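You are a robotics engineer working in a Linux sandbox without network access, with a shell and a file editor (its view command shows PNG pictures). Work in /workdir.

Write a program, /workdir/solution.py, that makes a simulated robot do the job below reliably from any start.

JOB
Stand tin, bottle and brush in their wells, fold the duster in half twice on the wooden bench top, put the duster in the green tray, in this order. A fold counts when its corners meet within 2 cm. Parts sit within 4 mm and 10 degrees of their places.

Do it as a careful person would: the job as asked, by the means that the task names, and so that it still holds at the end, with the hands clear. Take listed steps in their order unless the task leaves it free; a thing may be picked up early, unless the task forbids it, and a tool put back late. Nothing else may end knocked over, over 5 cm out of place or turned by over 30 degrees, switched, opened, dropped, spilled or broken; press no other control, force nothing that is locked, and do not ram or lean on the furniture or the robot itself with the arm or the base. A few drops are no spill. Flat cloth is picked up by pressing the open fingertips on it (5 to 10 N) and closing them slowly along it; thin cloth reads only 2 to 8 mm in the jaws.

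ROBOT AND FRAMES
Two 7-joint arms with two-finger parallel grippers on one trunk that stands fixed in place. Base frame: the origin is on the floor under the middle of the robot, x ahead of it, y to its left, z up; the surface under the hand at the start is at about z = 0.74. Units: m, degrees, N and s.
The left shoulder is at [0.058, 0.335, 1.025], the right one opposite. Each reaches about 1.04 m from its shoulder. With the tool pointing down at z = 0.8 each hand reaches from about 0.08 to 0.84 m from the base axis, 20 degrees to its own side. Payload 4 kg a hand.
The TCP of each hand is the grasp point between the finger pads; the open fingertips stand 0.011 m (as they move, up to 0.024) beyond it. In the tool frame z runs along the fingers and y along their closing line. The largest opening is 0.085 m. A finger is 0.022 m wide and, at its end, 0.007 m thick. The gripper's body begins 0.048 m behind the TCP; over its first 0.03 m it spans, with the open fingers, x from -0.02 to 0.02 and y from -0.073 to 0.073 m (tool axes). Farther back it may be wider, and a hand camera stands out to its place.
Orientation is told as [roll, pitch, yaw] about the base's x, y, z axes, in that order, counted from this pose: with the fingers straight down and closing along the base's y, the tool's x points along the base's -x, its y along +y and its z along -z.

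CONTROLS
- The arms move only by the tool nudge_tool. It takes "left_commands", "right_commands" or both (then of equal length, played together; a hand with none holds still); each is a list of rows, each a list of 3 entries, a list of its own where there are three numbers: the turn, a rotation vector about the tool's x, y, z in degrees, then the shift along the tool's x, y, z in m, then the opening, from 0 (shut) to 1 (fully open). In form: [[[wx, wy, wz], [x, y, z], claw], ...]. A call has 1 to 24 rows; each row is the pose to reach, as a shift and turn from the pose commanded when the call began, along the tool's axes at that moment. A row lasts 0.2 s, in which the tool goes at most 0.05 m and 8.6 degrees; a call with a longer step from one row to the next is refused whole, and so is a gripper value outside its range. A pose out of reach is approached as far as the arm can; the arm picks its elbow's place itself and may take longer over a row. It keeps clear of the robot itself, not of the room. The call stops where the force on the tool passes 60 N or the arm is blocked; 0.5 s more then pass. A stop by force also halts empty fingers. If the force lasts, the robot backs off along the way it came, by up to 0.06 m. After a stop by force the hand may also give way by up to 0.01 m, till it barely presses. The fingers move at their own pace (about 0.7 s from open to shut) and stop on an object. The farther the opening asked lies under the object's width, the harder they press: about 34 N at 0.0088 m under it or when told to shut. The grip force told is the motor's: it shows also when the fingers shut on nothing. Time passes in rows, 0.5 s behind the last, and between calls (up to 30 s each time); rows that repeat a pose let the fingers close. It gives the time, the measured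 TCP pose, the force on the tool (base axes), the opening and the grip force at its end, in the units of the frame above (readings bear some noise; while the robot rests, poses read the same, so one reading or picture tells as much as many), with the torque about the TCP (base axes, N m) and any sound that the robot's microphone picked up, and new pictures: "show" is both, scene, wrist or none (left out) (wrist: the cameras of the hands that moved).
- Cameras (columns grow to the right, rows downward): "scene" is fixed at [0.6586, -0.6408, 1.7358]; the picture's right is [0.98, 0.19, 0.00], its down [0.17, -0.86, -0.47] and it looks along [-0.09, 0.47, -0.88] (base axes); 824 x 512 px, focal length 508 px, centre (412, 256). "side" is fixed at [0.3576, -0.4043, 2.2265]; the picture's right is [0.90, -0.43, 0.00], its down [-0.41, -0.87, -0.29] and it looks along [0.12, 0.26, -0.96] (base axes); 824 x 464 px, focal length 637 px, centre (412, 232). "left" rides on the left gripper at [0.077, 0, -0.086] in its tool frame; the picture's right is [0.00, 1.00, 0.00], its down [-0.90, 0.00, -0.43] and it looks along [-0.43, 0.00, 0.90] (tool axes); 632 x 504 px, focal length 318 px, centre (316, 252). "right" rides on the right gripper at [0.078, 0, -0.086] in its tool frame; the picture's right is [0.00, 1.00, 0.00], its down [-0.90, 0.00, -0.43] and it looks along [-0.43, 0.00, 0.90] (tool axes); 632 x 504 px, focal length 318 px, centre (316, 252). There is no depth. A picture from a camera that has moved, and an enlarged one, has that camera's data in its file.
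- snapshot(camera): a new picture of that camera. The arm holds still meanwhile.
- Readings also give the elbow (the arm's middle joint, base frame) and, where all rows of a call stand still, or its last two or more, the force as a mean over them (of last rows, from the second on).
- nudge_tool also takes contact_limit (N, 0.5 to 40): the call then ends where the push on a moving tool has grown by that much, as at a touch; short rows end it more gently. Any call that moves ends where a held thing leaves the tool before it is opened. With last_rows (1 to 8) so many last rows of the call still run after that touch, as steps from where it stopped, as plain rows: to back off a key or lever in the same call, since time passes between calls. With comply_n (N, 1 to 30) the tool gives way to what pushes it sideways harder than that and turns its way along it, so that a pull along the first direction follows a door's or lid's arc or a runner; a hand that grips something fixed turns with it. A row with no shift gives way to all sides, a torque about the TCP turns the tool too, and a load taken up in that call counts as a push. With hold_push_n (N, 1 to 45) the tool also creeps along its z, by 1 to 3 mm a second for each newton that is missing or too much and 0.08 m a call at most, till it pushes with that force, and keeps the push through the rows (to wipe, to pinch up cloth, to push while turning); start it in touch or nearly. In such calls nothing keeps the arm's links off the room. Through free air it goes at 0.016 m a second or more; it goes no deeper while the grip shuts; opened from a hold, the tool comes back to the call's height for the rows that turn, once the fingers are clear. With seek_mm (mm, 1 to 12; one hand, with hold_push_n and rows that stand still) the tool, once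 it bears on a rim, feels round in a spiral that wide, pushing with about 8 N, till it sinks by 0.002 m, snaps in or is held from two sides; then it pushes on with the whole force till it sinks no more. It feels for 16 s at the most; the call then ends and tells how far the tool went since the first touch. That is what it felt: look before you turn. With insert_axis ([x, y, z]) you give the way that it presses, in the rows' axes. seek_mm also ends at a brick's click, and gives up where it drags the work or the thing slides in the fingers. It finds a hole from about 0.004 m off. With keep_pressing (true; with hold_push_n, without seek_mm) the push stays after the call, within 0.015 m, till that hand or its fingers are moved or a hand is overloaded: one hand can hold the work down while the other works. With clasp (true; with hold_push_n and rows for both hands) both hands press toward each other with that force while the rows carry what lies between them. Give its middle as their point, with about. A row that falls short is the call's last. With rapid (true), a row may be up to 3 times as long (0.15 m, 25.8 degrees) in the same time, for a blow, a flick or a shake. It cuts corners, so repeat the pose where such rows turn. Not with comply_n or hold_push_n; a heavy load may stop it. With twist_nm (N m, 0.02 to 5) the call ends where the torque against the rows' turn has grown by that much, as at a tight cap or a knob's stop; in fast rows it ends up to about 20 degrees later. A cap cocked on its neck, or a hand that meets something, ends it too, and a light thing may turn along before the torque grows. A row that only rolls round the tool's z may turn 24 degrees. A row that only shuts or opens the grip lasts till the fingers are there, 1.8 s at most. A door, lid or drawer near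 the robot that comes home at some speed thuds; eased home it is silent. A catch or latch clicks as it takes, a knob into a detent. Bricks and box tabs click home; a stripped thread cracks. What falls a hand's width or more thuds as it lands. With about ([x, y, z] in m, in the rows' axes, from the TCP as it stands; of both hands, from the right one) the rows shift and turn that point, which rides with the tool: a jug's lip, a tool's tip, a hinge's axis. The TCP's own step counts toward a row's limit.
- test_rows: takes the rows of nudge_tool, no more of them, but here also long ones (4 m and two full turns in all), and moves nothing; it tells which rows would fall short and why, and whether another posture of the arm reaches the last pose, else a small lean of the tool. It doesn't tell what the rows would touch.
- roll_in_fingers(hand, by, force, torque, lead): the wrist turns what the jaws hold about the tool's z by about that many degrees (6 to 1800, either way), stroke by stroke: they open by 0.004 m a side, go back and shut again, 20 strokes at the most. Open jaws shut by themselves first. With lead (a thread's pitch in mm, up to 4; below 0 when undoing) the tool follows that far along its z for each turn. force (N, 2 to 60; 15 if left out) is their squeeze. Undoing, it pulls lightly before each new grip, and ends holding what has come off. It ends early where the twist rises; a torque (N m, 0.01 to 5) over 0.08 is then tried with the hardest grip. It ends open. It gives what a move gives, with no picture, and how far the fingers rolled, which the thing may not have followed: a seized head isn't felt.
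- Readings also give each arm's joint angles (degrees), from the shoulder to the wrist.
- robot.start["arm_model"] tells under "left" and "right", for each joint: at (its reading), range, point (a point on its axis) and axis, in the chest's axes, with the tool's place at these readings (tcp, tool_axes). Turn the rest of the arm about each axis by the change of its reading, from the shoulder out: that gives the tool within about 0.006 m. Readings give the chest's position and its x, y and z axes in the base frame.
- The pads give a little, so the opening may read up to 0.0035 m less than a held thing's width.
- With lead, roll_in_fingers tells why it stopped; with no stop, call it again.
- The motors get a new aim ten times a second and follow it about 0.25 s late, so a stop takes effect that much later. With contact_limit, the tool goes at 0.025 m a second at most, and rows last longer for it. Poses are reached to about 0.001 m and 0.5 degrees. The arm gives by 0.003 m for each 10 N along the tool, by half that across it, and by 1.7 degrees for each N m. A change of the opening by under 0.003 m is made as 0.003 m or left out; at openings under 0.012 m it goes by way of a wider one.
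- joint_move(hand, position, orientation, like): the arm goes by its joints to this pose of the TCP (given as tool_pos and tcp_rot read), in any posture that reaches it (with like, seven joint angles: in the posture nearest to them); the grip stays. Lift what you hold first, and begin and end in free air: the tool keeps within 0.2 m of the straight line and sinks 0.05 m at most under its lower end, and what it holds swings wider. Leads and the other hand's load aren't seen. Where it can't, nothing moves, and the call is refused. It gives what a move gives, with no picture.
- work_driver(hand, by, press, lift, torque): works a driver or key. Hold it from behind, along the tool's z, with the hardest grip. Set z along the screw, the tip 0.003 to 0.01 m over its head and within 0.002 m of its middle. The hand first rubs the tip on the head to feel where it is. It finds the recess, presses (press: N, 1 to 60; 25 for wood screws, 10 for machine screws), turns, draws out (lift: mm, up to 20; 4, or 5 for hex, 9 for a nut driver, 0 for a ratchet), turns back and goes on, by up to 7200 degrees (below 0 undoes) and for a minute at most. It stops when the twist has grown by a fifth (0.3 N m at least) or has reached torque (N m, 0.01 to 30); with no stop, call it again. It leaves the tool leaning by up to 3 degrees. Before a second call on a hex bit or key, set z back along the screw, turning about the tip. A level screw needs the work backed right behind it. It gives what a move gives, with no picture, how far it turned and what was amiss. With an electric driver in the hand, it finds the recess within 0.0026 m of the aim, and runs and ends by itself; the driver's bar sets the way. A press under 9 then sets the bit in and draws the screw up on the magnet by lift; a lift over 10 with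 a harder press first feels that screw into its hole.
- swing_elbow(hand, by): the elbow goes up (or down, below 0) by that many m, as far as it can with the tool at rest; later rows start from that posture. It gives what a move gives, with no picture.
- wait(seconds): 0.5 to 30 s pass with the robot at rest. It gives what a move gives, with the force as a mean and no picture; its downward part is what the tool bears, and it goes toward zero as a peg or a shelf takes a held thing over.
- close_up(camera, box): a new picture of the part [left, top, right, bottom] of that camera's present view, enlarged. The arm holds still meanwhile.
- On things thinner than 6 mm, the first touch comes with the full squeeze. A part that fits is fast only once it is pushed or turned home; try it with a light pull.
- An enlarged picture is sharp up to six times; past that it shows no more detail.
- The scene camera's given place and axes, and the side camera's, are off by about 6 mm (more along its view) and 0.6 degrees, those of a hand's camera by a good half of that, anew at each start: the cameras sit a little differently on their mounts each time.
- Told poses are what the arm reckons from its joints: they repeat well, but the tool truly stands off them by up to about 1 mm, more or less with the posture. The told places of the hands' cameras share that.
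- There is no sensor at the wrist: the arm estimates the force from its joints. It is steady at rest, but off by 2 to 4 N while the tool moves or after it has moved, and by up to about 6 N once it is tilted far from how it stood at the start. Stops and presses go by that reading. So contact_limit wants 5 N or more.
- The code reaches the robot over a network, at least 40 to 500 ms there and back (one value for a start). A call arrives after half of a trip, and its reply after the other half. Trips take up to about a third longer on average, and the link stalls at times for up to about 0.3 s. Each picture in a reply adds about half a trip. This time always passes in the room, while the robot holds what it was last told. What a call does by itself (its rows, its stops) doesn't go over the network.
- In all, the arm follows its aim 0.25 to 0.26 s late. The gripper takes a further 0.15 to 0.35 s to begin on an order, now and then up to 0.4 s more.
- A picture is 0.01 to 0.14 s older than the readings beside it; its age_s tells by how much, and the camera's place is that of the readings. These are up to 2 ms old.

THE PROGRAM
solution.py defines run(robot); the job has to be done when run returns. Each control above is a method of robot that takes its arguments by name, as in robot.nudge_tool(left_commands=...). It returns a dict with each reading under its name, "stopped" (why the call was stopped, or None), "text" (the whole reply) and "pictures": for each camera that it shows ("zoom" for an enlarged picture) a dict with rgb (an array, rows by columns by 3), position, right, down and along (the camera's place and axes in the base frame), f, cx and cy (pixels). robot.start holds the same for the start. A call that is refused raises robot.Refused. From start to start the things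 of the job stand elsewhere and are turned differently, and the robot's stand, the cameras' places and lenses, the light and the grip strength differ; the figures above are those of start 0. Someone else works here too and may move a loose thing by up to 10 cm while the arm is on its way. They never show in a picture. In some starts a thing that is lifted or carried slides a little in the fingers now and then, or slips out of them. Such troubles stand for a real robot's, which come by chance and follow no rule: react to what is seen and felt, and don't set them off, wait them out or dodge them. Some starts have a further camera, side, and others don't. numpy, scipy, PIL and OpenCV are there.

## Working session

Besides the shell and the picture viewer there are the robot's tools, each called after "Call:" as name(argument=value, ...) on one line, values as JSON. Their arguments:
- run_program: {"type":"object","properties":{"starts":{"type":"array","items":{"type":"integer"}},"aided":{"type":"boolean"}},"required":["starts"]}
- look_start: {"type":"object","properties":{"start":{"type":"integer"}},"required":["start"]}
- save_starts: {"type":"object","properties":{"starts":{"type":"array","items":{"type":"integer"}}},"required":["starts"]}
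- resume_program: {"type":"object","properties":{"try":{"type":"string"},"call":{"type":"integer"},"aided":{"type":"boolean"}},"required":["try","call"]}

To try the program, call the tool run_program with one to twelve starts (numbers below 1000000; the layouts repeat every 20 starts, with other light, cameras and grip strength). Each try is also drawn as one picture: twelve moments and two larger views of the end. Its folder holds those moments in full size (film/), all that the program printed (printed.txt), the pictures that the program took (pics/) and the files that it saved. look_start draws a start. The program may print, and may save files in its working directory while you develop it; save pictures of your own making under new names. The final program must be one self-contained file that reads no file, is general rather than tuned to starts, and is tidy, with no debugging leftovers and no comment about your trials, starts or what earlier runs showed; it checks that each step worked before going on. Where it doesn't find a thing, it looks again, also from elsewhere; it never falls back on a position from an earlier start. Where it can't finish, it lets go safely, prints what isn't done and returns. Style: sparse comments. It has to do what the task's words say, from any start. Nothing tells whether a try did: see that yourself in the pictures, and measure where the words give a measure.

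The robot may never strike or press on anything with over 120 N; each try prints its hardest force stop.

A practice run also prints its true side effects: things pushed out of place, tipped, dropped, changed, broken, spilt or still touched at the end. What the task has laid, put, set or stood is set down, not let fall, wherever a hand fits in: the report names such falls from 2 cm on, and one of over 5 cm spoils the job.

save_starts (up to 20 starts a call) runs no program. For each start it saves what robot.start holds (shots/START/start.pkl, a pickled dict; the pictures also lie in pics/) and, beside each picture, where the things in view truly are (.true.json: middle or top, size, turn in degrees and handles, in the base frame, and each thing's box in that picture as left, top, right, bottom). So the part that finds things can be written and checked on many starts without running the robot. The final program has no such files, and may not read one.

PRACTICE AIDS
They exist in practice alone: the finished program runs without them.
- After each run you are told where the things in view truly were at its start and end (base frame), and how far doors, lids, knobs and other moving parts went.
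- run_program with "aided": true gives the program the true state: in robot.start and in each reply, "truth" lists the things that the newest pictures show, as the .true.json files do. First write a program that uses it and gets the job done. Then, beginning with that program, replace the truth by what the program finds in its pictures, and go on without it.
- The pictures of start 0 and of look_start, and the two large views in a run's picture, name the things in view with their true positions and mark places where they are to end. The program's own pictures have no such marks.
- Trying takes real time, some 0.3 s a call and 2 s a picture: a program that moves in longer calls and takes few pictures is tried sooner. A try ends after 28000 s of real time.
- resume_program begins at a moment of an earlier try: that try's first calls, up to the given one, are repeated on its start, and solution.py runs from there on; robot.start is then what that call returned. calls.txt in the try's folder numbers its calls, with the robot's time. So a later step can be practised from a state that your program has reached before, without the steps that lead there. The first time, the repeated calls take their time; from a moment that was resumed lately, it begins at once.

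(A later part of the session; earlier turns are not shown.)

View /workdir/v/m_scene0.png

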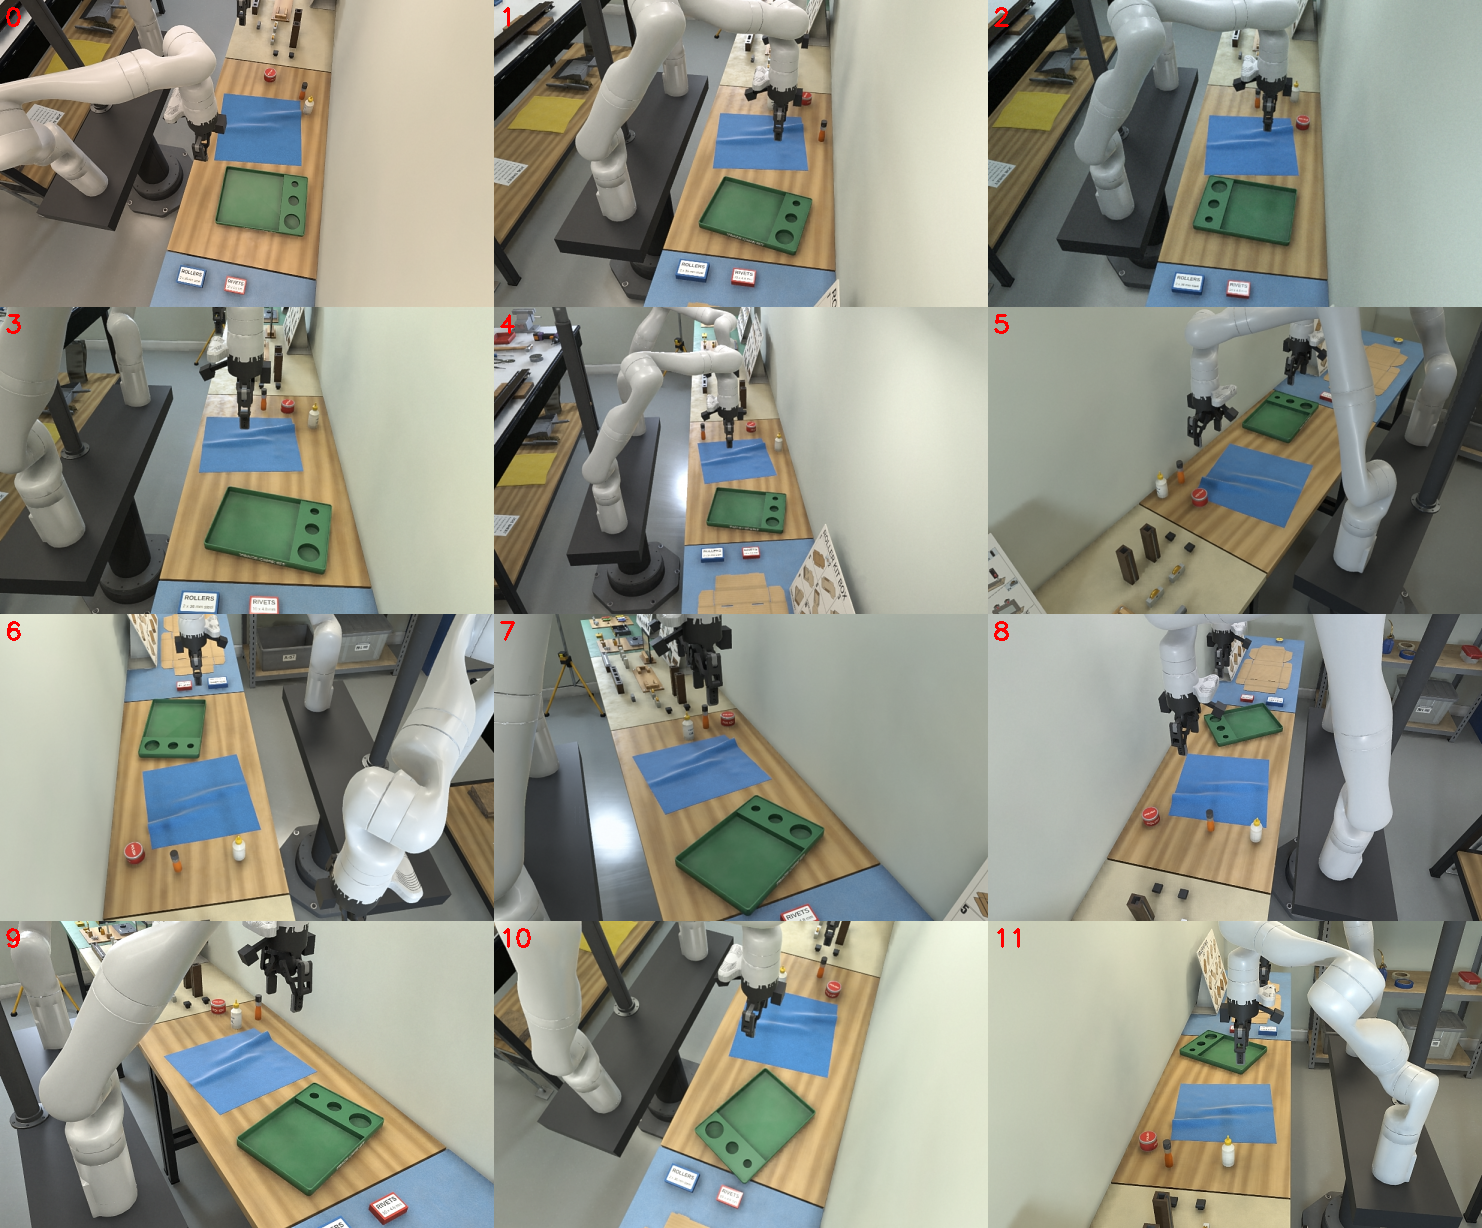

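View /workdir/v/m_scene1.png

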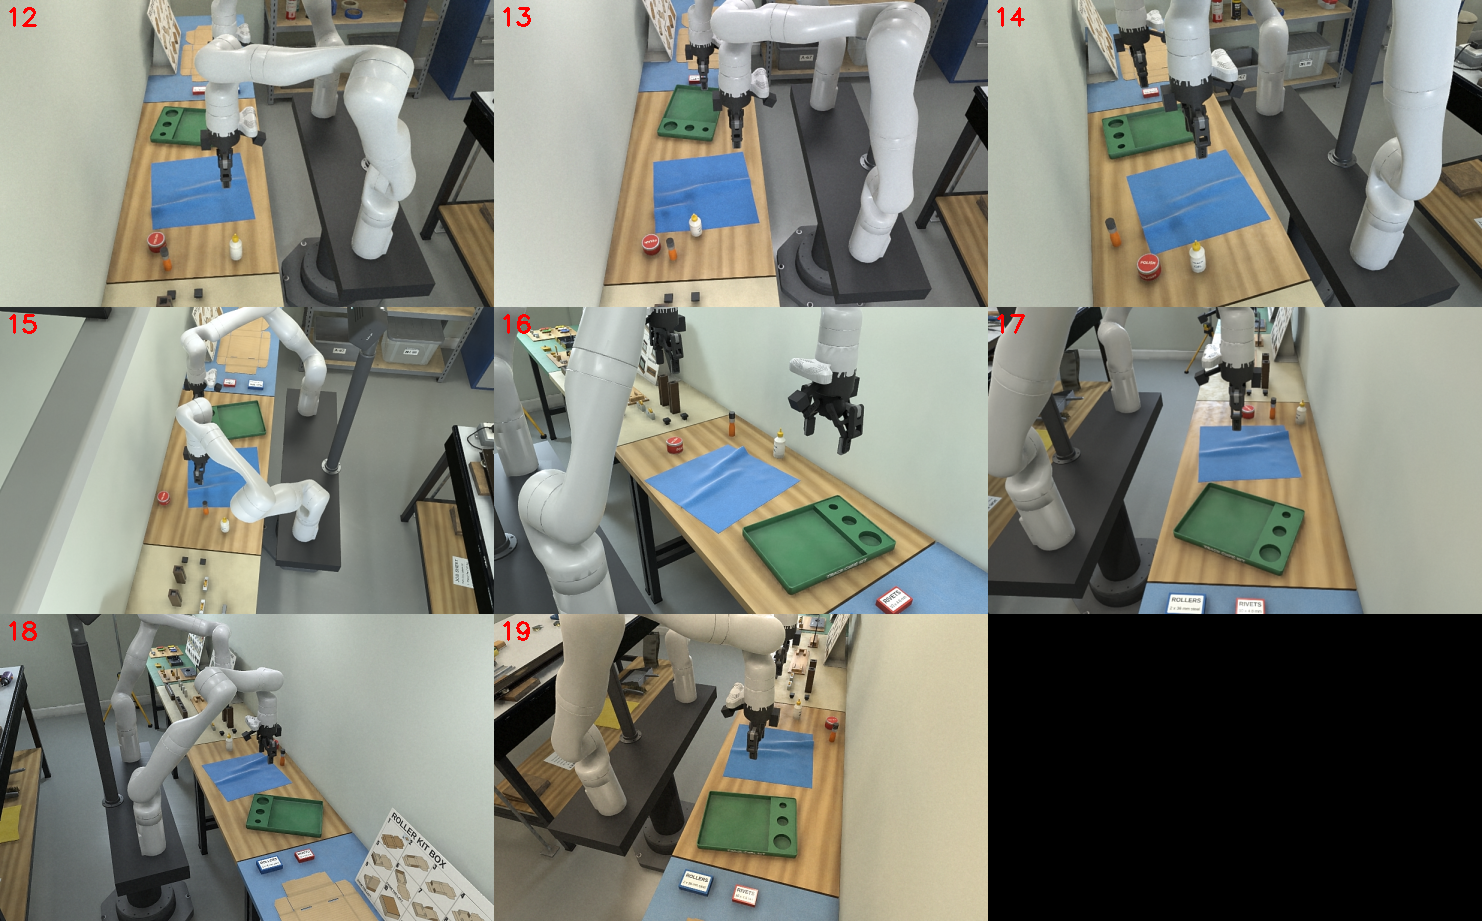

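```bash
cd /workdir; python3 -c "
import cv2,numpy as np
for cam in ('left','right'):
    ims=[cv2.resize(cv2.imread(f'shots/{s}/pics/000_{cam}.png'),(316,252),interpolation=cv2.INTER_AREA) for s in range(20)]
    for i,im in enumerate(ims): cv2.putText(im,str(i),(5,25),0,0.8,(0,0,255),2)
    cv2.imwrite(f'v/m_{cam}.png',np.vstack([np.hstack(ims[i:i+5]) for i in range(0,len(ims),5)]))
import pickle
for s in range(20):
    st=pickle.load(open(f'shots/{s}/start.pkl','rb'))
    print(s,list(st.keys())[-6:], [(c,st[c]['f'],st[c]['rgb'].shape) for c in ('left','right','scene','side') if c in st] , 'pictures' in st, st['left_joint angles'], st['right_joint angles'])
"
```

```text
0 ['right_joint angles', 'right_elbow', 'chest position', 'chest axes', 'pictures', 'arm_model'] [] True [-19.4, 24.5, -48.5, 80.6, 18.2, 82.8, 151.2] [-33.7, 37.0, -77.4, 87.1, 36.2, 84.7, 135.6]
1 ['right_joint angles', 'right_elbow', 'chest position', 'chest axes', 'pictures', 'arm_model'] [] True [-7.5, 35.9, -49.2, 80.4, 27.2, 76.0, 137.2] [-10.2, 32.0, -46.4, 82.6, 23.4, 75.3, 142.2]
2 ['right_joint angles', 'right_elbow', 'chest position', 'chest axes', 'pictures', 'arm_model'] [] True [-10.3, 22.6, -33.1, 86.0, 12.6, 75.1, 156.0] [-16.6, 28.2, -51.8, 78.1, 22.0, 84.0, 145.9]
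3 ['right_joint angles', 'right_elbow', 'chest position', 'chest axes', 'pictures', 'arm_model'] [] True [-32.1, 27.5, -81.7, 87.2, 27.3, 88.8, 130.6] [-13.3, 31.4, -50.8, 80.7, 24.3, 79.2, 142.2]
4 ['right_joint angles', 'right_elbow', 'chest position', 'chest axes', 'pictures', 'arm_model'] [] True [-1.8, 28.7, -33.5, 79.4, 15.9, 76.5, 147.7] [-17.4, 31.0, -55.2, 80.8, 25.4, 81.2, 142.3]
5 ['right_joint angles', 'right_elbow', 'chest position', 'chest axes', 'pictures', 'arm_model'] [] True [28.2, 28.1, 47.8, 89.0, -21.5, 72.5, -157.4] [19.0, 26.6, -23.0, 82.0, 10.5, 73.5, 137.2]
6 ['right_joint angles', 'right_elbow', 'chest position', 'chest axes', 'pictures', 'arm_model'] [] True [-45.1, 5.9, 1.1, 98.3, -0.1, 75.8, -133.8] [-18.5, 31.9, -55.5, 84.3, 26.5, 77.6, 141.6]
7 ['right_joint angles', 'right_elbow', 'chest position', 'chest axes', 'pictures', 'arm_model'] [] True [-36.9, 34.5, -60.1, 82.6, 30.0, 79.8, 156.0] [21.9, 23.2, -17.9, 72.0, 7.1, 85.9, 141.0]
8 ['right_joint angles', 'right_elbow', 'chest position', 'chest axes', 'pictures', 'arm_model'] [] True [-4.5, 18.6, -21.5, 84.2, 6.8, 78.5, 162.7] [-15.9, 31.8, -53.7, 81.8, 25.6, 79.1, 141.6]
9 ['right_joint angles', 'right_elbow', 'chest position', 'chest axes', 'pictures', 'arm_model'] [] True [11.8, 20.8, -26.6, 78.6, 9.1, 82.7, 142.1] [-39.5, 34.8, -80.8, 86.7, 34.3, 87.4, 138.8]
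10 ['right_joint angles', 'right_elbow', 'chest position', 'chest axes', 'pictures', 'arm_model'] [] True [-32.6, 42.1, -69.0, 81.5, 39.1, 82.7, 144.0] [7.5, 23.2, -33.4, 82.8, 12.9, 77.8, 138.5]
11 ['right_joint angles', 'right_elbow', 'chest position', 'chest axes', 'pictures', 'arm_model'] [] True [136.3, -45.1, 80.5, 88.6, 44.8, 97.7, 128.0] [0.3, 19.3, -36.8, 84.3, 11.6, 80.2, 142.5]
12 ['right_joint angles', 'right_elbow', 'chest position', 'chest axes', 'pictures', 'arm_model'] [] True [-42.7, 30.3, -75.0, 91.2, 29.5, 81.4, 145.0] [3.3, 21.5, -36.0, 84.5, 12.8, 78.1, 140.0]
13 ['right_joint angles', 'right_elbow', 'chest position', 'chest axes', 'pictures', 'arm_model'] [] True [-1.5, 13.2, -30.1, 86.1, 6.6, 82.6, 151.2] [-12.0, 32.4, -47.3, 85.6, 24.3, 72.6, 141.9]
14 ['right_joint angles', 'right_elbow', 'chest position', 'chest axes', 'pictures', 'arm_model'] [] True [-1.6, 16.5, -34.0, 88.6, 9.4, 77.8, 146.7] [-22.0, 32.0, -57.7, 87.4, 27.5, 75.8, 141.5]
15 ['right_joint angles', 'right_elbow', 'chest position', 'chest axes', 'pictures', 'arm_model'] [] True [132.2, -44.3, 77.9, 89.2, 43.7, 99.0, 129.7] [10.2, 35.9, -30.1, 71.1, 17.5, 77.4, 140.8]
16 ['right_joint angles', 'right_elbow', 'chest position', 'chest axes', 'pictures', 'arm_model'] [] True [8.8, 23.2, -32.7, 80.8, 12.5, 79.6, 138.3] [22.9, 31.4, 52.0, 79.5, -24.6, 80.8, -151.1]
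17 ['right_joint angles', 'right_elbow', 'chest position', 'chest axes', 'pictures', 'arm_model'] [] True [-35.2, 31.6, -68.6, 92.0, 30.0, 77.3, 142.6] [-3.8, 32.3, -41.1, 78.4, 21.0, 76.9, 142.5]
18 ['right_joint angles', 'right_elbow', 'chest position', 'chest axes', 'pictures', 'arm_model'] [] True [-8.3, 25.8, -36.5, 82.6, 15.4, 76.6, 151.0] [-18.1, 37.1, -53.1, 81.6, 29.8, 76.1, 143.5]
19 ['right_joint angles', 'right_elbow', 'chest position', 'chest axes', 'pictures', 'arm_model'] [] True [-7.0, 29.4, -42.3, 77.3, 19.7, 80.7, 145.3] [-11.0, 33.0, -47.2, 84.5, 24.7, 73.3, 141.3]
```

View /workdir/v/m_left.png

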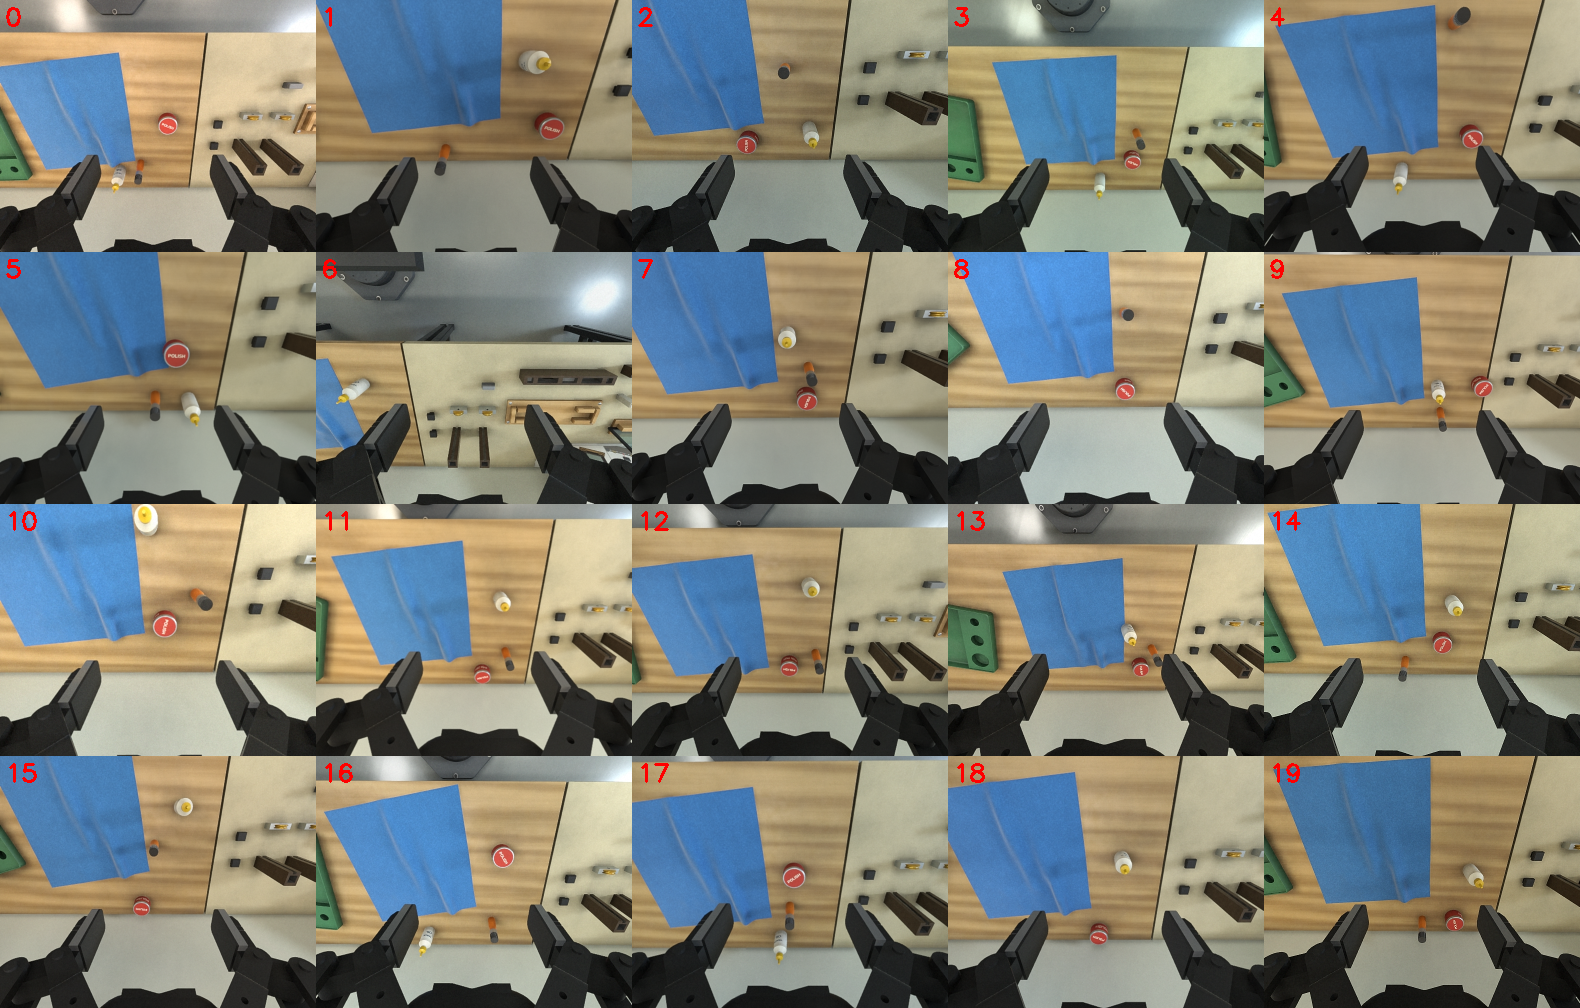

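```bash
cd /workdir; mkdir -p dev; cat > dev/base.py <<'E'
import pickle
import numpy as np
import cv2
from scipy.spatial.transform import Rotation as Rot

DOWN = np.diag([-1.0, 1.0, -1.0])
def ori(yaw=0, pitch=0, roll=0):
    return Rot.from_euler('xyz', [roll, pitch, yaw], degrees=True).as_matrix() @ DOWN

class Bot:
    def __init__(s, robot):
        s.r = robot; s.last = robot.start
        s.grip = {h: min(1, s.last[h+'_width']/0.085) if s.last[h+'_gripper_force']<5 else 0 for h in ('left','right')}
        s.log=[]
    def pose(s, h):
        r = s.last[h+'_tcp_rot']
        return np.array(s.last[h+'_tool_pos']), ori(r[2], r[1], r[0])
    def upd(s, r):
        s.last = {**s.last, **r}; return r
    def path(s, h, pts, step=0.045, turn=8):
        p, R = s.pose(h); g = s.grip[h]; out = []
        for q in pts:
            p1 = p if q[0] is None else np.array(q[0], float)
            R1 = R if len(q) < 2 or q[1] is None else q[1]
            g1 = g if len(q) < 3 or q[2] is None else q[2]
            w = Rot.from_matrix(R.T @ R1).as_rotvec()
            n = max(1, int(np.ceil(max(np.linalg.norm(p1-p)/step, np.degrees(np.linalg.norm(w))/turn))))
            if len(q) > 3: n = max(n, q[3])
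            for i in range(1, n+1):
                t = i/n
                out.append((p+(p1-p)*t, R @ Rot.from_rotvec(w*t).as_matrix(), g+(g1-g)*t))
            p, R, g = p1, R1, g1
        return out
    def play(s, paths, **kw):
        n = max(len(v) for v in paths.values())
        paths = {h: v+[v[-1]]*(n-len(v)) for h, v in paths.items()}
        for a in range(0, n, 24):
            cmd = {}
            for h, v in paths.items():
                p0, R0 = s.pose(h)
                cmd[h+'_commands'] = [[Rot.from_matrix(R0.T @ R).as_rotvec(degrees=True).tolist(), (R0.T @ (p-p0)).tolist(), float(np.clip(g,0,1))] for p, R, g in v[a:a+24]]
                s.grip[h] = v[a:a+24][-1][2]
            r = s.upd(s.r.nudge_tool(**cmd, **kw))
            if r['stopped']:
                print('STOP', r['stopped']); break
        return r
    def go(s, h, *pts, step=0.045, turn=8, **kw):
        return s.play({h: s.path(h, pts, step, turn)}, **kw)
    def snap(s, cam):
        r = s.r.snapshot(camera=cam); s.upd(r)
        s.log.append({k:v for k,v in s.last.items() if k!='arm_model'})
        return r['pictures'][cam]
    def zoom(s, cam, box):
        r = s.r.close_up(camera=cam, box=[int(b) for b in box]); s.upd(r)
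        return r['pictures']['zoom']
    def thing(s, name):
        return next(t for t in s.last['truth'] if t['name']==name)
    def show(s, h, tag=''):
        L=s.last
        print(tag, h, 't',L['time'], L[h+'_tool_pos'], L[h+'_tcp_rot'], 'F', L[h+'_wrist_force'], 'w', L[h+'_width'], L[h+'_gripper_force'], L[h+'_joint angles'])
    def save(s):
        pickle.dump(s.log, open('log.pkl','wb'))

def proj(c, P):
    d = np.asarray(P, float) - c['position']
    z = d @ c['along']
    return np.stack([c['cx']+c['f']*(d @ c['right'])/z, c['cy']+c['f']*(d @ c['down'])/z], -1)
E
cat > dev/e1.py <<'E'
def run(robot):
    import os, time
    print(os.getcwd(), [m for m in dir(robot) if not m.startswith('_')])
    b = Bot(robot)
    print(robot.start['truth'])
    r = b.go('right', ([0.70,-0.28,0.90], ori(0)))
    print(r['text']); print(r.keys())
    c = b.snap('right')
    print(b.last['text'])
    b.zoom('right', [166,130,466,370])
    print(b.last['text'], {k:v for k,v in b.last['pictures']['zoom'].items() if k!='rgb'}, b.last['pictures']['zoom']['rgb'].shape)
    b.go('right', ([0.70,-0.28,0.90], ori(-90))); b.show('right'); b.snap('right')
    b.go('right', ([0.70,-0.28,0.82], ori(-90))); b.show('right'); b.snap('right')
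    b.go('right', ([0.60,-0.28,0.90], ori(0,-30))); b.show('right'); b.snap('right')
    b.go('left', ([0.62,0.18,0.90], ori(0,-30))); b.show('left'); c=b.snap('left')
    for n in ('polish tin','oil bottle','track brush'):
        u,v = proj(c, next(t for t in robot.start['truth'] if t['name']==n)['centre'])
        b.zoom('left', [max(0,u-60),max(0,v-48),min(632,u+60),min(504,v+48)])
    c=b.snap('scene')
    u,v=proj(c,[0.6,-0.28,0.98])
    b.zoom('scene',[u-160,v-100,u+160,v+100])
    c=b.snap('side')
    r = robot.test_rows(left_commands=[[[0,0,0],[-0.3,0,0],1]])
    print(r)
    b.save()
E
cat > mk.sh <<'E'
#!/bin/bash
cd /workdir; cat "$@" > solution.py; python3 -m py_compile solution.py
E
chmod +x mk.sh; ./mk.sh dev/base.py dev/e1.py
```

```text
(no output)
```

Call:
run_program(starts=[0], aided=true)

```text
start 0: the program ran to its end; ended at 12 s after 18 calls; force stops 0; side effects: none; picture: runs/002_start0/film.png
truly, at the start (base frame, m): green tray middle [0.648, -0.282, 0.752], turned 2.0 degrees; polish tin middle [0.59, 0.267, 0.758], turned 67.0 degrees; oil bottle middle [0.762, 0.12, 0.789], turned -82.0 degrees; track brush middle [0.734, 0.186, 0.783], turned 8.0 degrees; duster middle [0.59, 0.01, 0.742], its own corners [[0.415, 0.15, 0.741], [0.448, -0.161, 0.741], [0.765, -0.126, 0.742], [0.729, 0.17, 0.741]], 98% lying open; wooden bench top top [0.612, -0.075, 0.74], turned 90.0 degrees; green tray top [0.608, -0.283, 0.744], turned 2.0 degrees; guide block middle [0.595, 0.405, 0.751], turned -90.0 degrees; guide block middle [0.665, 0.405, 0.751], turned -90.0 degrees; sash stile middle [0.665, 0.48, 0.8], turned -180.0 degrees; sash roller middle [0.57, 0.49, 0.758], turned -90.0 degrees; roller carton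 middle [0.475, -0.56, 0.75], turned 0.0 degrees; rivet carton middle [0.61, -0.56, 0.748], turned 0.0 degrees
truly, at the end (base frame, m): green tray middle [0.648, -0.282, 0.752], turned 2.0 degrees; polish tin middle [0.59, 0.267, 0.758], turned 67.0 degrees; oil bottle middle [0.762, 0.12, 0.789], turned -82.0 degrees; track brush middle [0.734, 0.186, 0.783], turned 8.0 degrees; duster middle [0.59, 0.01, 0.742], its own corners [[0.415, 0.15, 0.741], [0.448, -0.161, 0.741], [0.765, -0.126, 0.742], [0.729, 0.17, 0.741]], 98% lying open; wooden bench top top [0.612, -0.075, 0.74], turned 90.0 degrees; green tray top [0.608, -0.283, 0.744], turned 2.0 degrees; guide block middle [0.595, 0.405, 0.751], turned -90.0 degrees; guide block middle [0.665, 0.405, 0.751], turned -90.0 degrees; rivet carton middle [0.61, -0.56, 0.748], turned 0.0 degrees; sash stile middle [0.665, 0.48, 0.8], turned -180.0 degrees; roller carton middle [0.475, -0.56, 0.75], turned 0.0 degrees; sash roller middle [0.57, 0.49, 0.758], turned -90.0 degrees; sash stile middle [0.665, 0.565, 0.8], turned -180.0 degrees; sash roller middle [0.57, 0.575, 0.758], turned -90.0 degrees; dust seal middle [0.49, 0.575, 0.752], turned -90.0 degrees
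truly, parts that move: brown card box inner wall turns from 90 (shut) to 0 (open) degrees: -0 at the start, -0 to -0 on the way, -0 at the end
 short by 0.006 m and 0.0 degrees; no clear posture reaches the last pose from here; it does with the tool turned by [0.0, -15.0, 0.0] degrees about the base axes)', 'truth': [{'name': 'green tray', 'centre': [0.648, -0.282, 0.752], 'size': [0.29, 0.206, 0.024], 'yaw': 2.0, 'tilt': 0, 'foot_top_z': [0.74, 0.764]}, {'name': 'polish tin', 'centre': [0.59, 0.267, 0.758], 'size': [0.05, 0.05, 0.037], 'yaw': 67.0, 'tilt': 0, 'foot_top_z': [0.74, 0.777]}, {'name': 'oil bottle', 'centre': [0.762, 0.12, 0.789], 'size': [0.034, 0.034, 0.098], 'yaw': -82.0, 'tilt': 0, 'foot_top_z': [0.74, 0.838]}, {'name': 'track brush', 'centre': [0.734, 0.186, 0.783], 'size': [0.022, 0.022, 0.086], 'yaw': 8.0, 'tilt': 0, 'foot_top_z': [0.74, 0.826]}, {'name': 'duster', 'centre': [0.59, 0.01, 0.742], 'corners': [[0.415, 0.15, 0.741], [0.448, -0.161, 0.741], [0.765, -0.126, 0.742], [0.729, 0.17, 0.741]], 'top_z': 0.763, 'own_corners': [[0.415, 0.15, 0.741], [0.448, -0.161, 0.741], [0.765, -0.126, 0.742], [0.729, 0.17, 0.741]], 'lies_open': 0.98}, {'name': 'wooden bench top', 'top': [0.612, -0.075, 0.74], 'size': [0.825, 0.453], 'yaw': 90.0}, {'name': 'green tray', 'top': [0.608, -0.283, 0.744], 'size': [0.2, 0.196], 'yaw': 2.0}, {'name': 'guide block', 'centre': [0.595, 0.405, 0.751], 'size': [0.022, 0.022, 0.022], 'yaw': -90.0, 'tilt': 0, 'foot_top_z': [0.74, 0.762]}, {'name': 'guide block', 'centre': [0.665, 0.405, 0.751], 'size': [0.022, 0.022, 0.022], 'yaw': -90.0, 'tilt': 0, 'foot_top_z': [0.74, 0.762]}, {'name': 'rivet carton', 'centre': [0.61, -0.56, 0.748], 'size': [0.06, 0.04, 0.017], 'yaw': 0.0, 'tilt': 0, 'foot_top_z': [0.74, 0.757]}, {'name': 'sash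 stile', 'centre': [0.665, 0.48, 0.8], 'size': [0.032, 0.026, 0.12], 'yaw': -180.0, 'tilt': 0, 'foot_top_z': [0.74, 0.86]}, {'name': 'roller carton', 'centre': [0.475, -0.56, 0.75], 'size': [0.08, 0.05, 0.02], 'yaw': 0.0, 'tilt': 0, 'foot_top_z': [0.74, 0.76]}, {'name': 'sash roller', 'centre': [0.57, 0.49, 0.758], 'size': [0.05, 0.014, 0.037], 'yaw': -90.0, 'tilt': 0, 'foot_top_z': [0.74, 0.777]}, {'name': 'sash stile', 'centre': [0.665, 0.565, 0.8], 'size': [0.032, 0.026, 0.12], 'yaw': -180.0, 'tilt': 0, 'foot_top_z': [0.74, 0.86]}, {'name': 'sash roller', 'centre': [0.57, 0.575, 0.758], 'size': [0.05, 0.014, 0.037], 'yaw': -90.0, 'tilt': 0, 'foot_top_z': [0.74, 0.777]}, {'name': 'dust seal', 'centre': [0.49, 0.575, 0.752], 'size': [0.036, 0.014, 0.024], 'yaw': -90.0, 'tilt': 0, 'foot_top_z': [0.74, 0.764]}], 'pictures': {}}
```

```bash
cd /workdir; ls -R runs/002_start0; cut -c1-900 runs/002_start0/printed.txt; cut -c1-200 runs/002_start0/calls.txt
```

```text
runs/002_start0:
calls.txt
film
film.png
log.pkl
pics
printed.txt
solution.py

runs/002_start0/film:
00_0s.png
01_0s.png
02_5s.png
03_5s.png
04_5s.png
05_11s.png
06_11s.png
07_11s.png
08_11s.png
09_11s.png
10_12s.png
11_12s.png

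runs/002_start0/pics:
000_left.json
000_left.png
000_right.json
000_right.png
000_scene.json
000_scene.png
000_side.json
000_side.png
002_right.json
002_right.png
003_zoom.json
003_zoom.png
006_right.json
006_right.png
008_right.json
008_right.png
010_right.json
010_right.png
013_left.json
013_left.png
014_zoom.json
014_zoom.png
015_zoom.json
015_zoom.png
016_zoom.json
016_zoom.png
017_scene.json
017_scene.png
018_zoom.json
018_zoom.png
019_side.json
019_side.png
/workdir/runs/002_start0 ['Refused', 'start']
[{'name': 'green tray', 'centre': [0.648, -0.282, 0.752], 'size': [0.29, 0.206, 0.024], 'yaw': 2.0, 'tilt': 0, 'foot_top_z': [0.74, 0.764]}, {'name': 'polish tin', 'centre': [0.59, 0.267, 0.758], 'size': [0.05, 0.05, 0.037], 'yaw': 67.0, 'tilt': 0, 'foot_top_z': [0.74, 0.777]}, {'name': 'oil bottle', 'centre': [0.762, 0.12, 0.789], 'size': [0.034, 0.034, 0.098], 'yaw': -82.0, 'tilt': 0, 'foot_top_z': [0.74, 0.838]}, {'name': 'track brush', 'centre': [0.734, 0.186, 0.783], 'size': [0.022, 0.022, 0.086], 'yaw': 8.0, 'tilt': 0, 'foot_top_z': [0.74, 0.826]}, {'name': 'duster', 'centre': [0.59, 0.01, 0.742], 'corners': [[0.415, 0.15, 0.741], [0.448, -0.161, 0.741], [0.765, -0.126, 0.742], [0.729, 0.17, 0.741]], 'top_z': 0.763, 'own_corners': [[0.415, 0.15, 0.741], [0.448, -0.161, 0.741], [0.765, -0.126, 0.742], [0.729, 0.17, 0.741]], 'lies_open': 0.98}, {'name': 'wooden bench top', 'top': [0.
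time: 1.8
left_tool_pos: [0.4891, 0.2378, 1.0633]
left_tcp_rot: [-0.1, -0.1, 0.1]
left_wrist_force: [0.1, -0.7, 0.5]
left_wrist_torque: [0.01, -0.1, -0.16]
left_width: 0.0853
left_gripper_force: 0.1
left_joint angles: [-19.5, 24.5, -48.5, 80.7, 18.2, 82.8, 151.2]
left_elbow: [0.218, 0.394, 1.4101]
right_tool_pos: [0.7, -0.2801, 0.8992]
right_tcp_rot: [0.1, 0.3, 0.0]
right_wrist_force: [-0.1, 1.8, 0.6]
right_wrist_torque: [-0.28, -0.02, -0.04]
right_width: 0.0853
right_gripper_force: 0.0
right_joint angles: [-13.7, 64.3, -61.6, 48.1, 52.3, 88.6, 152.9]
right_elbow: [0.424, -0.4281, 1.2131]
right joints allow a turn about the tool's z of: [360.0, -20.0]
chest position: [0.0, 0.0002, 1.0248]
chest axes: [[1.0, 0.0, 0.0001], [0.0, 1.0, 0.0], [-0.0001, 0.0, 1.0]]
dict_keys(['stopped', 'text', 'time', 'left_tool_pos', 'left_tcp_rot', 'left_wrist_force', 'left_wrist_torque', 'left_width', 'left_gripper_force', 'left_joint angles', 'left_elbow', 'right_tool_pos', 'right_tcp_rot', 'right_wrist_force', 'right_wrist_torque', 'right_width', 'right_gripper_force', 'right_joint angles', 'right_elbow', "right joints allow a turn about the tool's z of", 'chest position', 'chest axes', 'truth', 'pictures'])
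taken
2.10 times; it has an f, cx and cy of its own {'position': array([ 0.6227, -0.2809,  0.9851]), 'right': array([ 5.e-04,  1.e+00, -4.e-04]), 'down': array([ 9.035e-01, -3.000e-04,  4.286e-01]), 'along': array([ 4.286e-01, -6.000e-04, -9.035e-01]), 'f': 666.9, 'cx': 316.0, 'cy': 256.2, 'age_s': 0.027} (504, 632, 3)
 right t 5.0 [0.7, -0.2804, 0.9008] [0.4, -0.3, -90.2] F [0.8, -0.2, 1.0] w 0.0853 0.2 [-10.9, 59.5, -46.9, 49.3, 39.7, 83.1, 66.8]
 right t 6.1 [0.6999, -0.2793, 0.82] [-0.1, 0.1, -90.0] F [0.5, 0.4, 0.2] w 0.0853 0.1 [-12.1, 64.7, -46.2, 54.9, 42.4, 74.6, 64.3]
 right t 9.2 [0.5994, -0.2804, 0.8992] [0.0, -30.1, 0.2] F [0.2, -1.4, -0.7] w 0.0853 0.2 [-31.3, 39.4, -57.9, 112.1, 79.8, 38.0, 104.7]
 left t 11.0 [0.6202, 0.18, 0.8998] [0.1, -30.0, 0.0] F [0.8, -1.3, 0.5] w 0.0853 0.0 [3.4, 32.5, -24.5, 104.3, 57.5, 28.0, 110.8]
{'stopped': None, 'text': 'left hand would fall short: row 1 (row 1: joint 4 at its end (1 is at the shoulder); short by 0.006 m and 0.0 degrees; no clear posture reaches the last pose from here; it does with the tool turned by [0.0, -15.0, 0.0] degrees about the base axes)', 'left hand would fall short': 'row 1 (row 1: joint 4 at its end (1 is at the shoulder); short by 0.006 m and 0.0 degrees; no clear posture reaches the last pose from here; it does with the tool turned by [0.0, -15.0, 0.0] degrees about the base axes)', 'truth': [{'name': 'green tray', 'centre': [0.648, -0.282, 0.752], 'size': [0.29, 0.206, 0.024], 'yaw': 2.0, 'tilt': 0, 'foot_top_z': [0.74, 0.764]}, {'name': 'polish tin', 'centre': [0.59, 0.267, 0.758], 'size': [0.05, 0.05, 0.037], 'yaw': 67.0, 'tilt': 0, 'foot_top_z': [0.74, 0.777]}, {'name': 'oil bottle', 'centre': [0.762, 0.12, 0.789], 'size': [0.034, 0.034, 0.09
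1 1.8 s nudge_tool
2 1.9 s snapshot
3 2.0 s close_up
4 5.0 s nudge_tool
5 5.1 s snapshot
6 6.1 s nudge_tool
7 6.2 s snapshot
8 9.2 s nudge_tool
9 9.2 s snapshot
10 11.0 s nudge_tool
11 11.0 s snapshot
12 11.2 s close_up
13 11.3 s close_up
14 11.4 s close_up
15 11.5 s snapshot
16 11.6 s close_up
17 11.7 s snapshot
18 11.8 s test_rows
```

View /workdir/runs/002_start0/film.png

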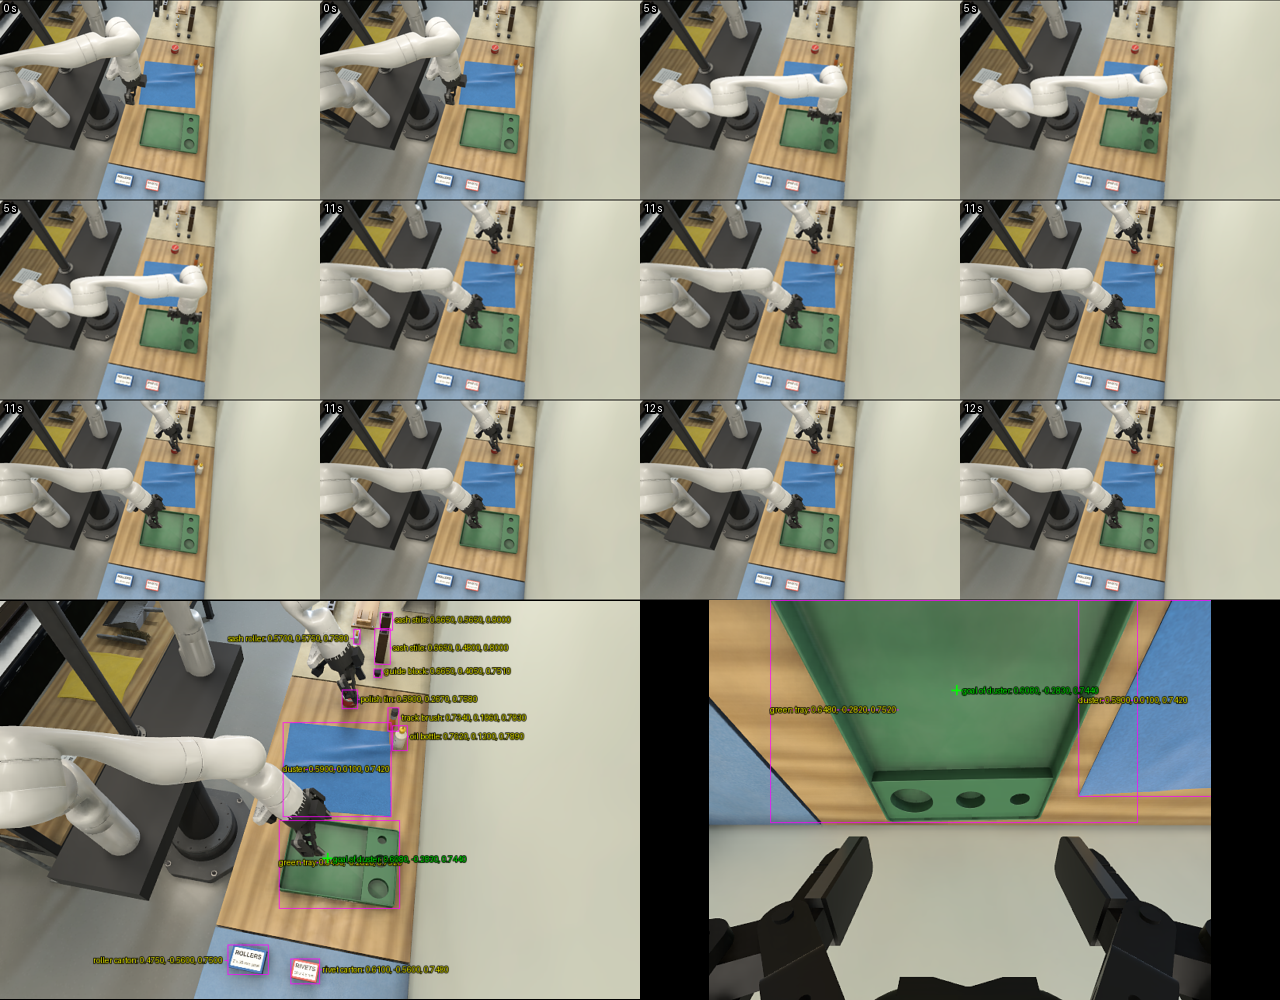

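```bash
cd /workdir; cat > mont.py <<'E'
import sys,cv2,numpy as np,glob,os
def mont(files,out,cols=3,w=520):
    ims=[]
    for f in files:
        im=cv2.imread(f) if isinstance(f,str) else f
        h=int(w*0.8); s=min(w/im.shape[1],h/im.shape[0])
        im=cv2.resize(im,None,fx=s,fy=s,interpolation=cv2.INTER_AREA)
        c=np.zeros((h,w,3),np.uint8); c[:im.shape[0],:im.shape[1]]=im[:h,:w]
        if isinstance(f,str): cv2.putText(c,os.path.basename(f)[:-4],(4,16),0,0.5,(0,0,255),1)
        ims.append(c)
    while len(ims)%cols: ims.append(ims[0]*0)
    cv2.imwrite(out,np.vstack([np.hstack(ims[i:i+cols]) for i in range(0,len(ims),cols)]))
if __name__=='__main__':
    mont(sys.argv[3:],'/workdir/v/m.png',int(sys.argv[1]),int(sys.argv[2]))
E
P=runs/002_start0/pics; python3 mont.py 3 520 $P/002_right.png $P/003_zoom.png $P/006_right.png $P/008_right.png $P/013_left.png $P/014_zoom.png $P/015_zoom.png $P/016_zoom.png $P/018_zoom.png
```

```text
(no output)
```

View /workdir/v/m.png

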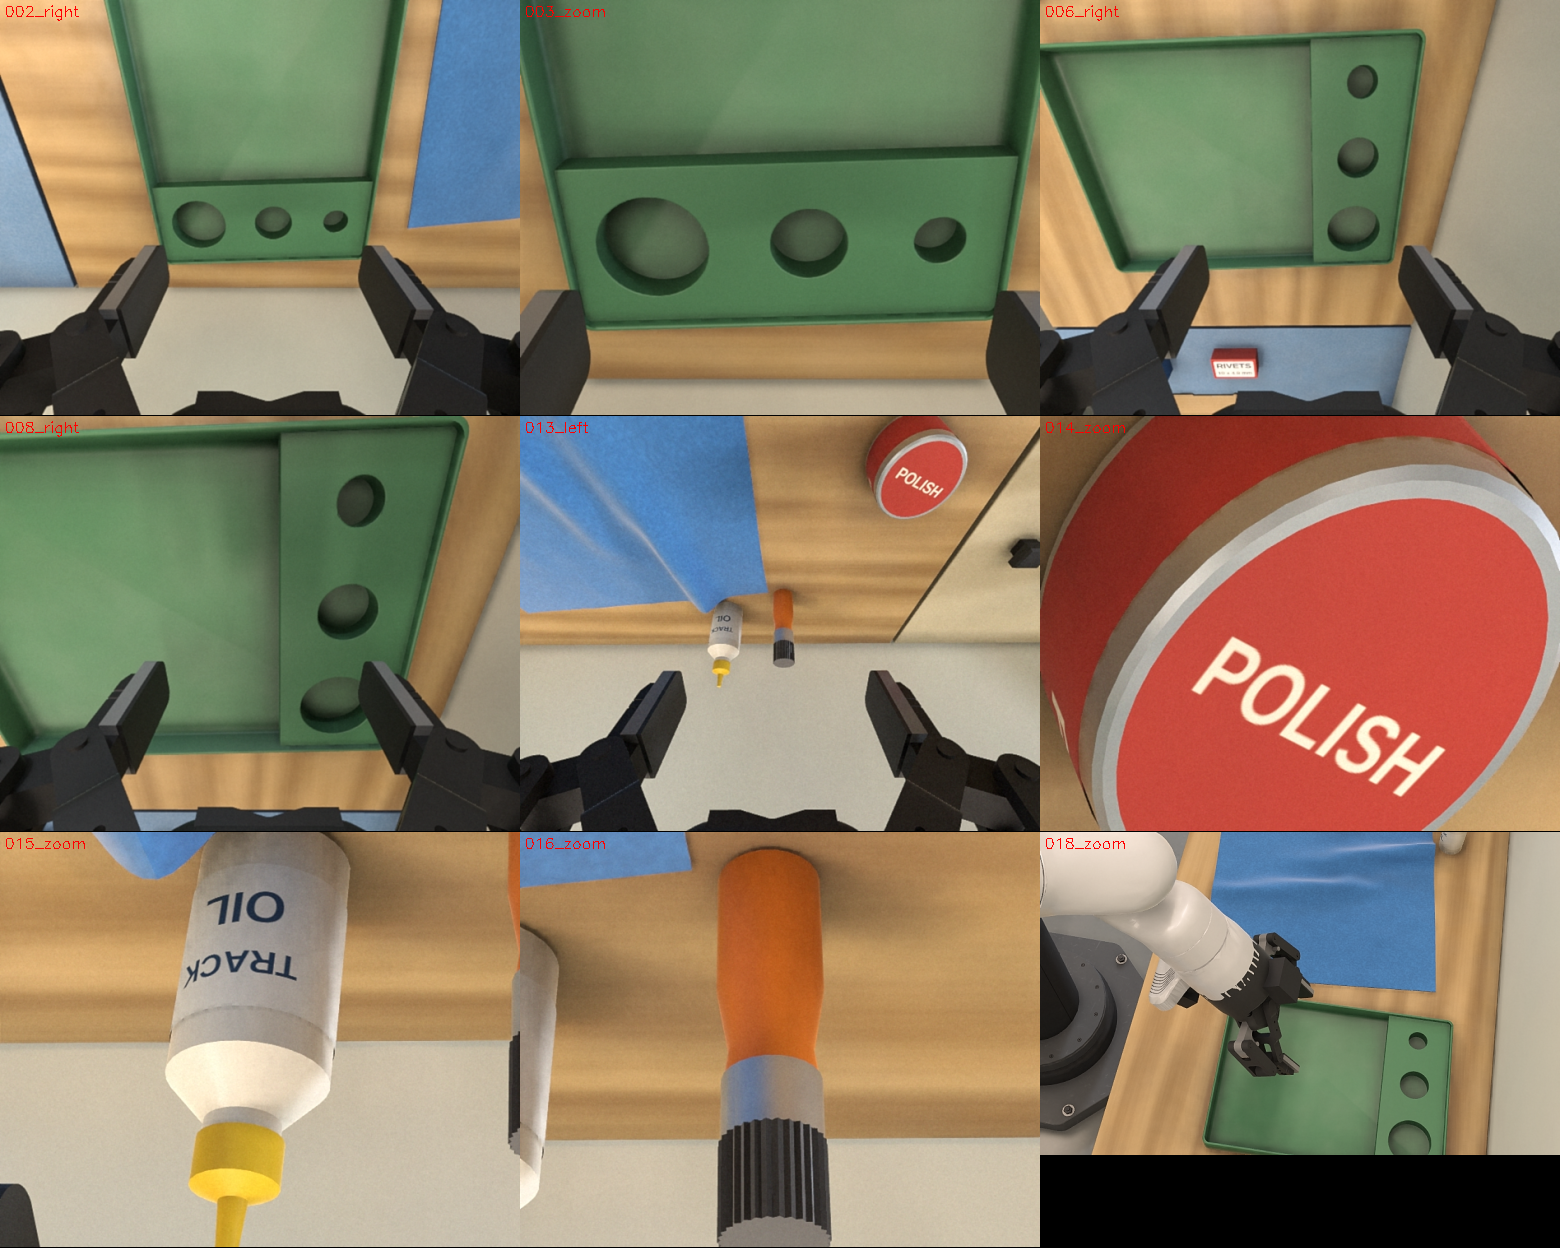

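```bash
cd /workdir; cat > tools.py <<'E'
import json,cv2,numpy as np,pickle,glob,os
def load(path):
    path=path.replace('.png','')
    c=json.load(open(path+'.json'))
    for k in('position','right','down','along'): c[k]=np.array(c[k])
    c['rgb']=cv2.imread(path+'.png')[...,::-1].copy()
    return c
def proj(c,P):
    d=np.asarray(P,float)-c['position']; z=d@c['along']
    return np.stack([c['cx']+c['f']*(d@c['right'])/z,c['cy']+c['f']*(d@c['down'])/z],-1)
def ortho(c,ctr,half,z,res=0.0005,yaw=0):
    n=int(2*half/res); a=(np.arange(n)-n/2+.5)*res
    U,V=np.meshgrid(a,-a); cs,sn=np.cos(np.radians(yaw)),np.sin(np.radians(yaw))
    P=np.stack([ctr[0]+cs*U-sn*V,ctr[1]+sn*U+cs*V,U*0+z],-1)
    uv=proj(c,P).astype(np.float32)-0.5
    return cv2.remap(c['rgb'],uv[...,0],uv[...,1],cv2.INTER_LINEAR)
def sv(name,rgb): cv2.imwrite('/workdir/v/'+name+'.png',rgb[...,::-1])
E
python3 -c "
from tools import *
o=[]
for n in ('002_right','006_right'):
    c=load('runs/002_start0/pics/'+n)
    im=ortho(c,[0.648,-0.282],0.16,0.762,0.0004,2.0)
    for k in range(-16,17,2):
        p=int(400+k*25); cv2.line(im,(p,0),(p,8),(255,0,0)); cv2.line(im,(0,p),(8,p),(255,0,0)); cv2.putText(im,str(k),(p-8,20),0,0.4,(255,0,0));cv2.putText(im,str(-k),(10,p+4),0,0.4,(255,0,0))
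    o.append(im)
sv('o',np.hstack(o))
"
cat > dev/e2.py <<'E'
def run(robot):
    b = Bot(robot)
    d = next(t for t in robot.start['truth'] if t['name']=='duster')
    C = np.array(d['own_corners'])
    c = C[1]; u = (C[2]-C[1])/np.linalg.norm(C[2]-C[1]); v = (C[0]-C[1])/np.linalg.norm(C[0]-C[1])
    p = c+0.03*u+0.035*v
    R = ori(0)
    b.go('right', ([p[0],p[1],0.80], R, 0.5)); b.show('right'); b.snap('right')
    b.go('right', ([p[0],p[1],0.74], R, 0.5), step=0.005, contact_limit=6); b.show('right')
    b.snap('right')
    r=b.go('right', *[(None,None,g) for g in np.linspace(0.5,0.5,5)], hold_push_n=7); b.show('right'); print(r['text'][-300:])
    r=b.go('right', *[(None,None,g) for g in list(np.linspace(0.5,0,12))+[0,0]], hold_push_n=7); b.show('right'); print(r['text'][-300:])
    b.snap('right')
    q,_=b.pose('right')
    b.go('right', (q+[0,0.005,0.04],), step=0.01); b.show('right'); b.snap('right')
    c=b.snap('scene'); uu,vv=proj(c,q); b.zoom('scene',[uu-80,vv-50,uu+80,vv+50])
    b.go('right', (q+[0,0.05,0.12],), step=0.02); b.show('right'); b.snap('right'); print(b.thing('duster'))
    b.zoom('scene',[uu-120,vv-100,uu+120,vv+50]); b.snap('left')
    b.save()
E
./mk.sh dev/base.py dev/e2.py
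```

```text
(no output)
```

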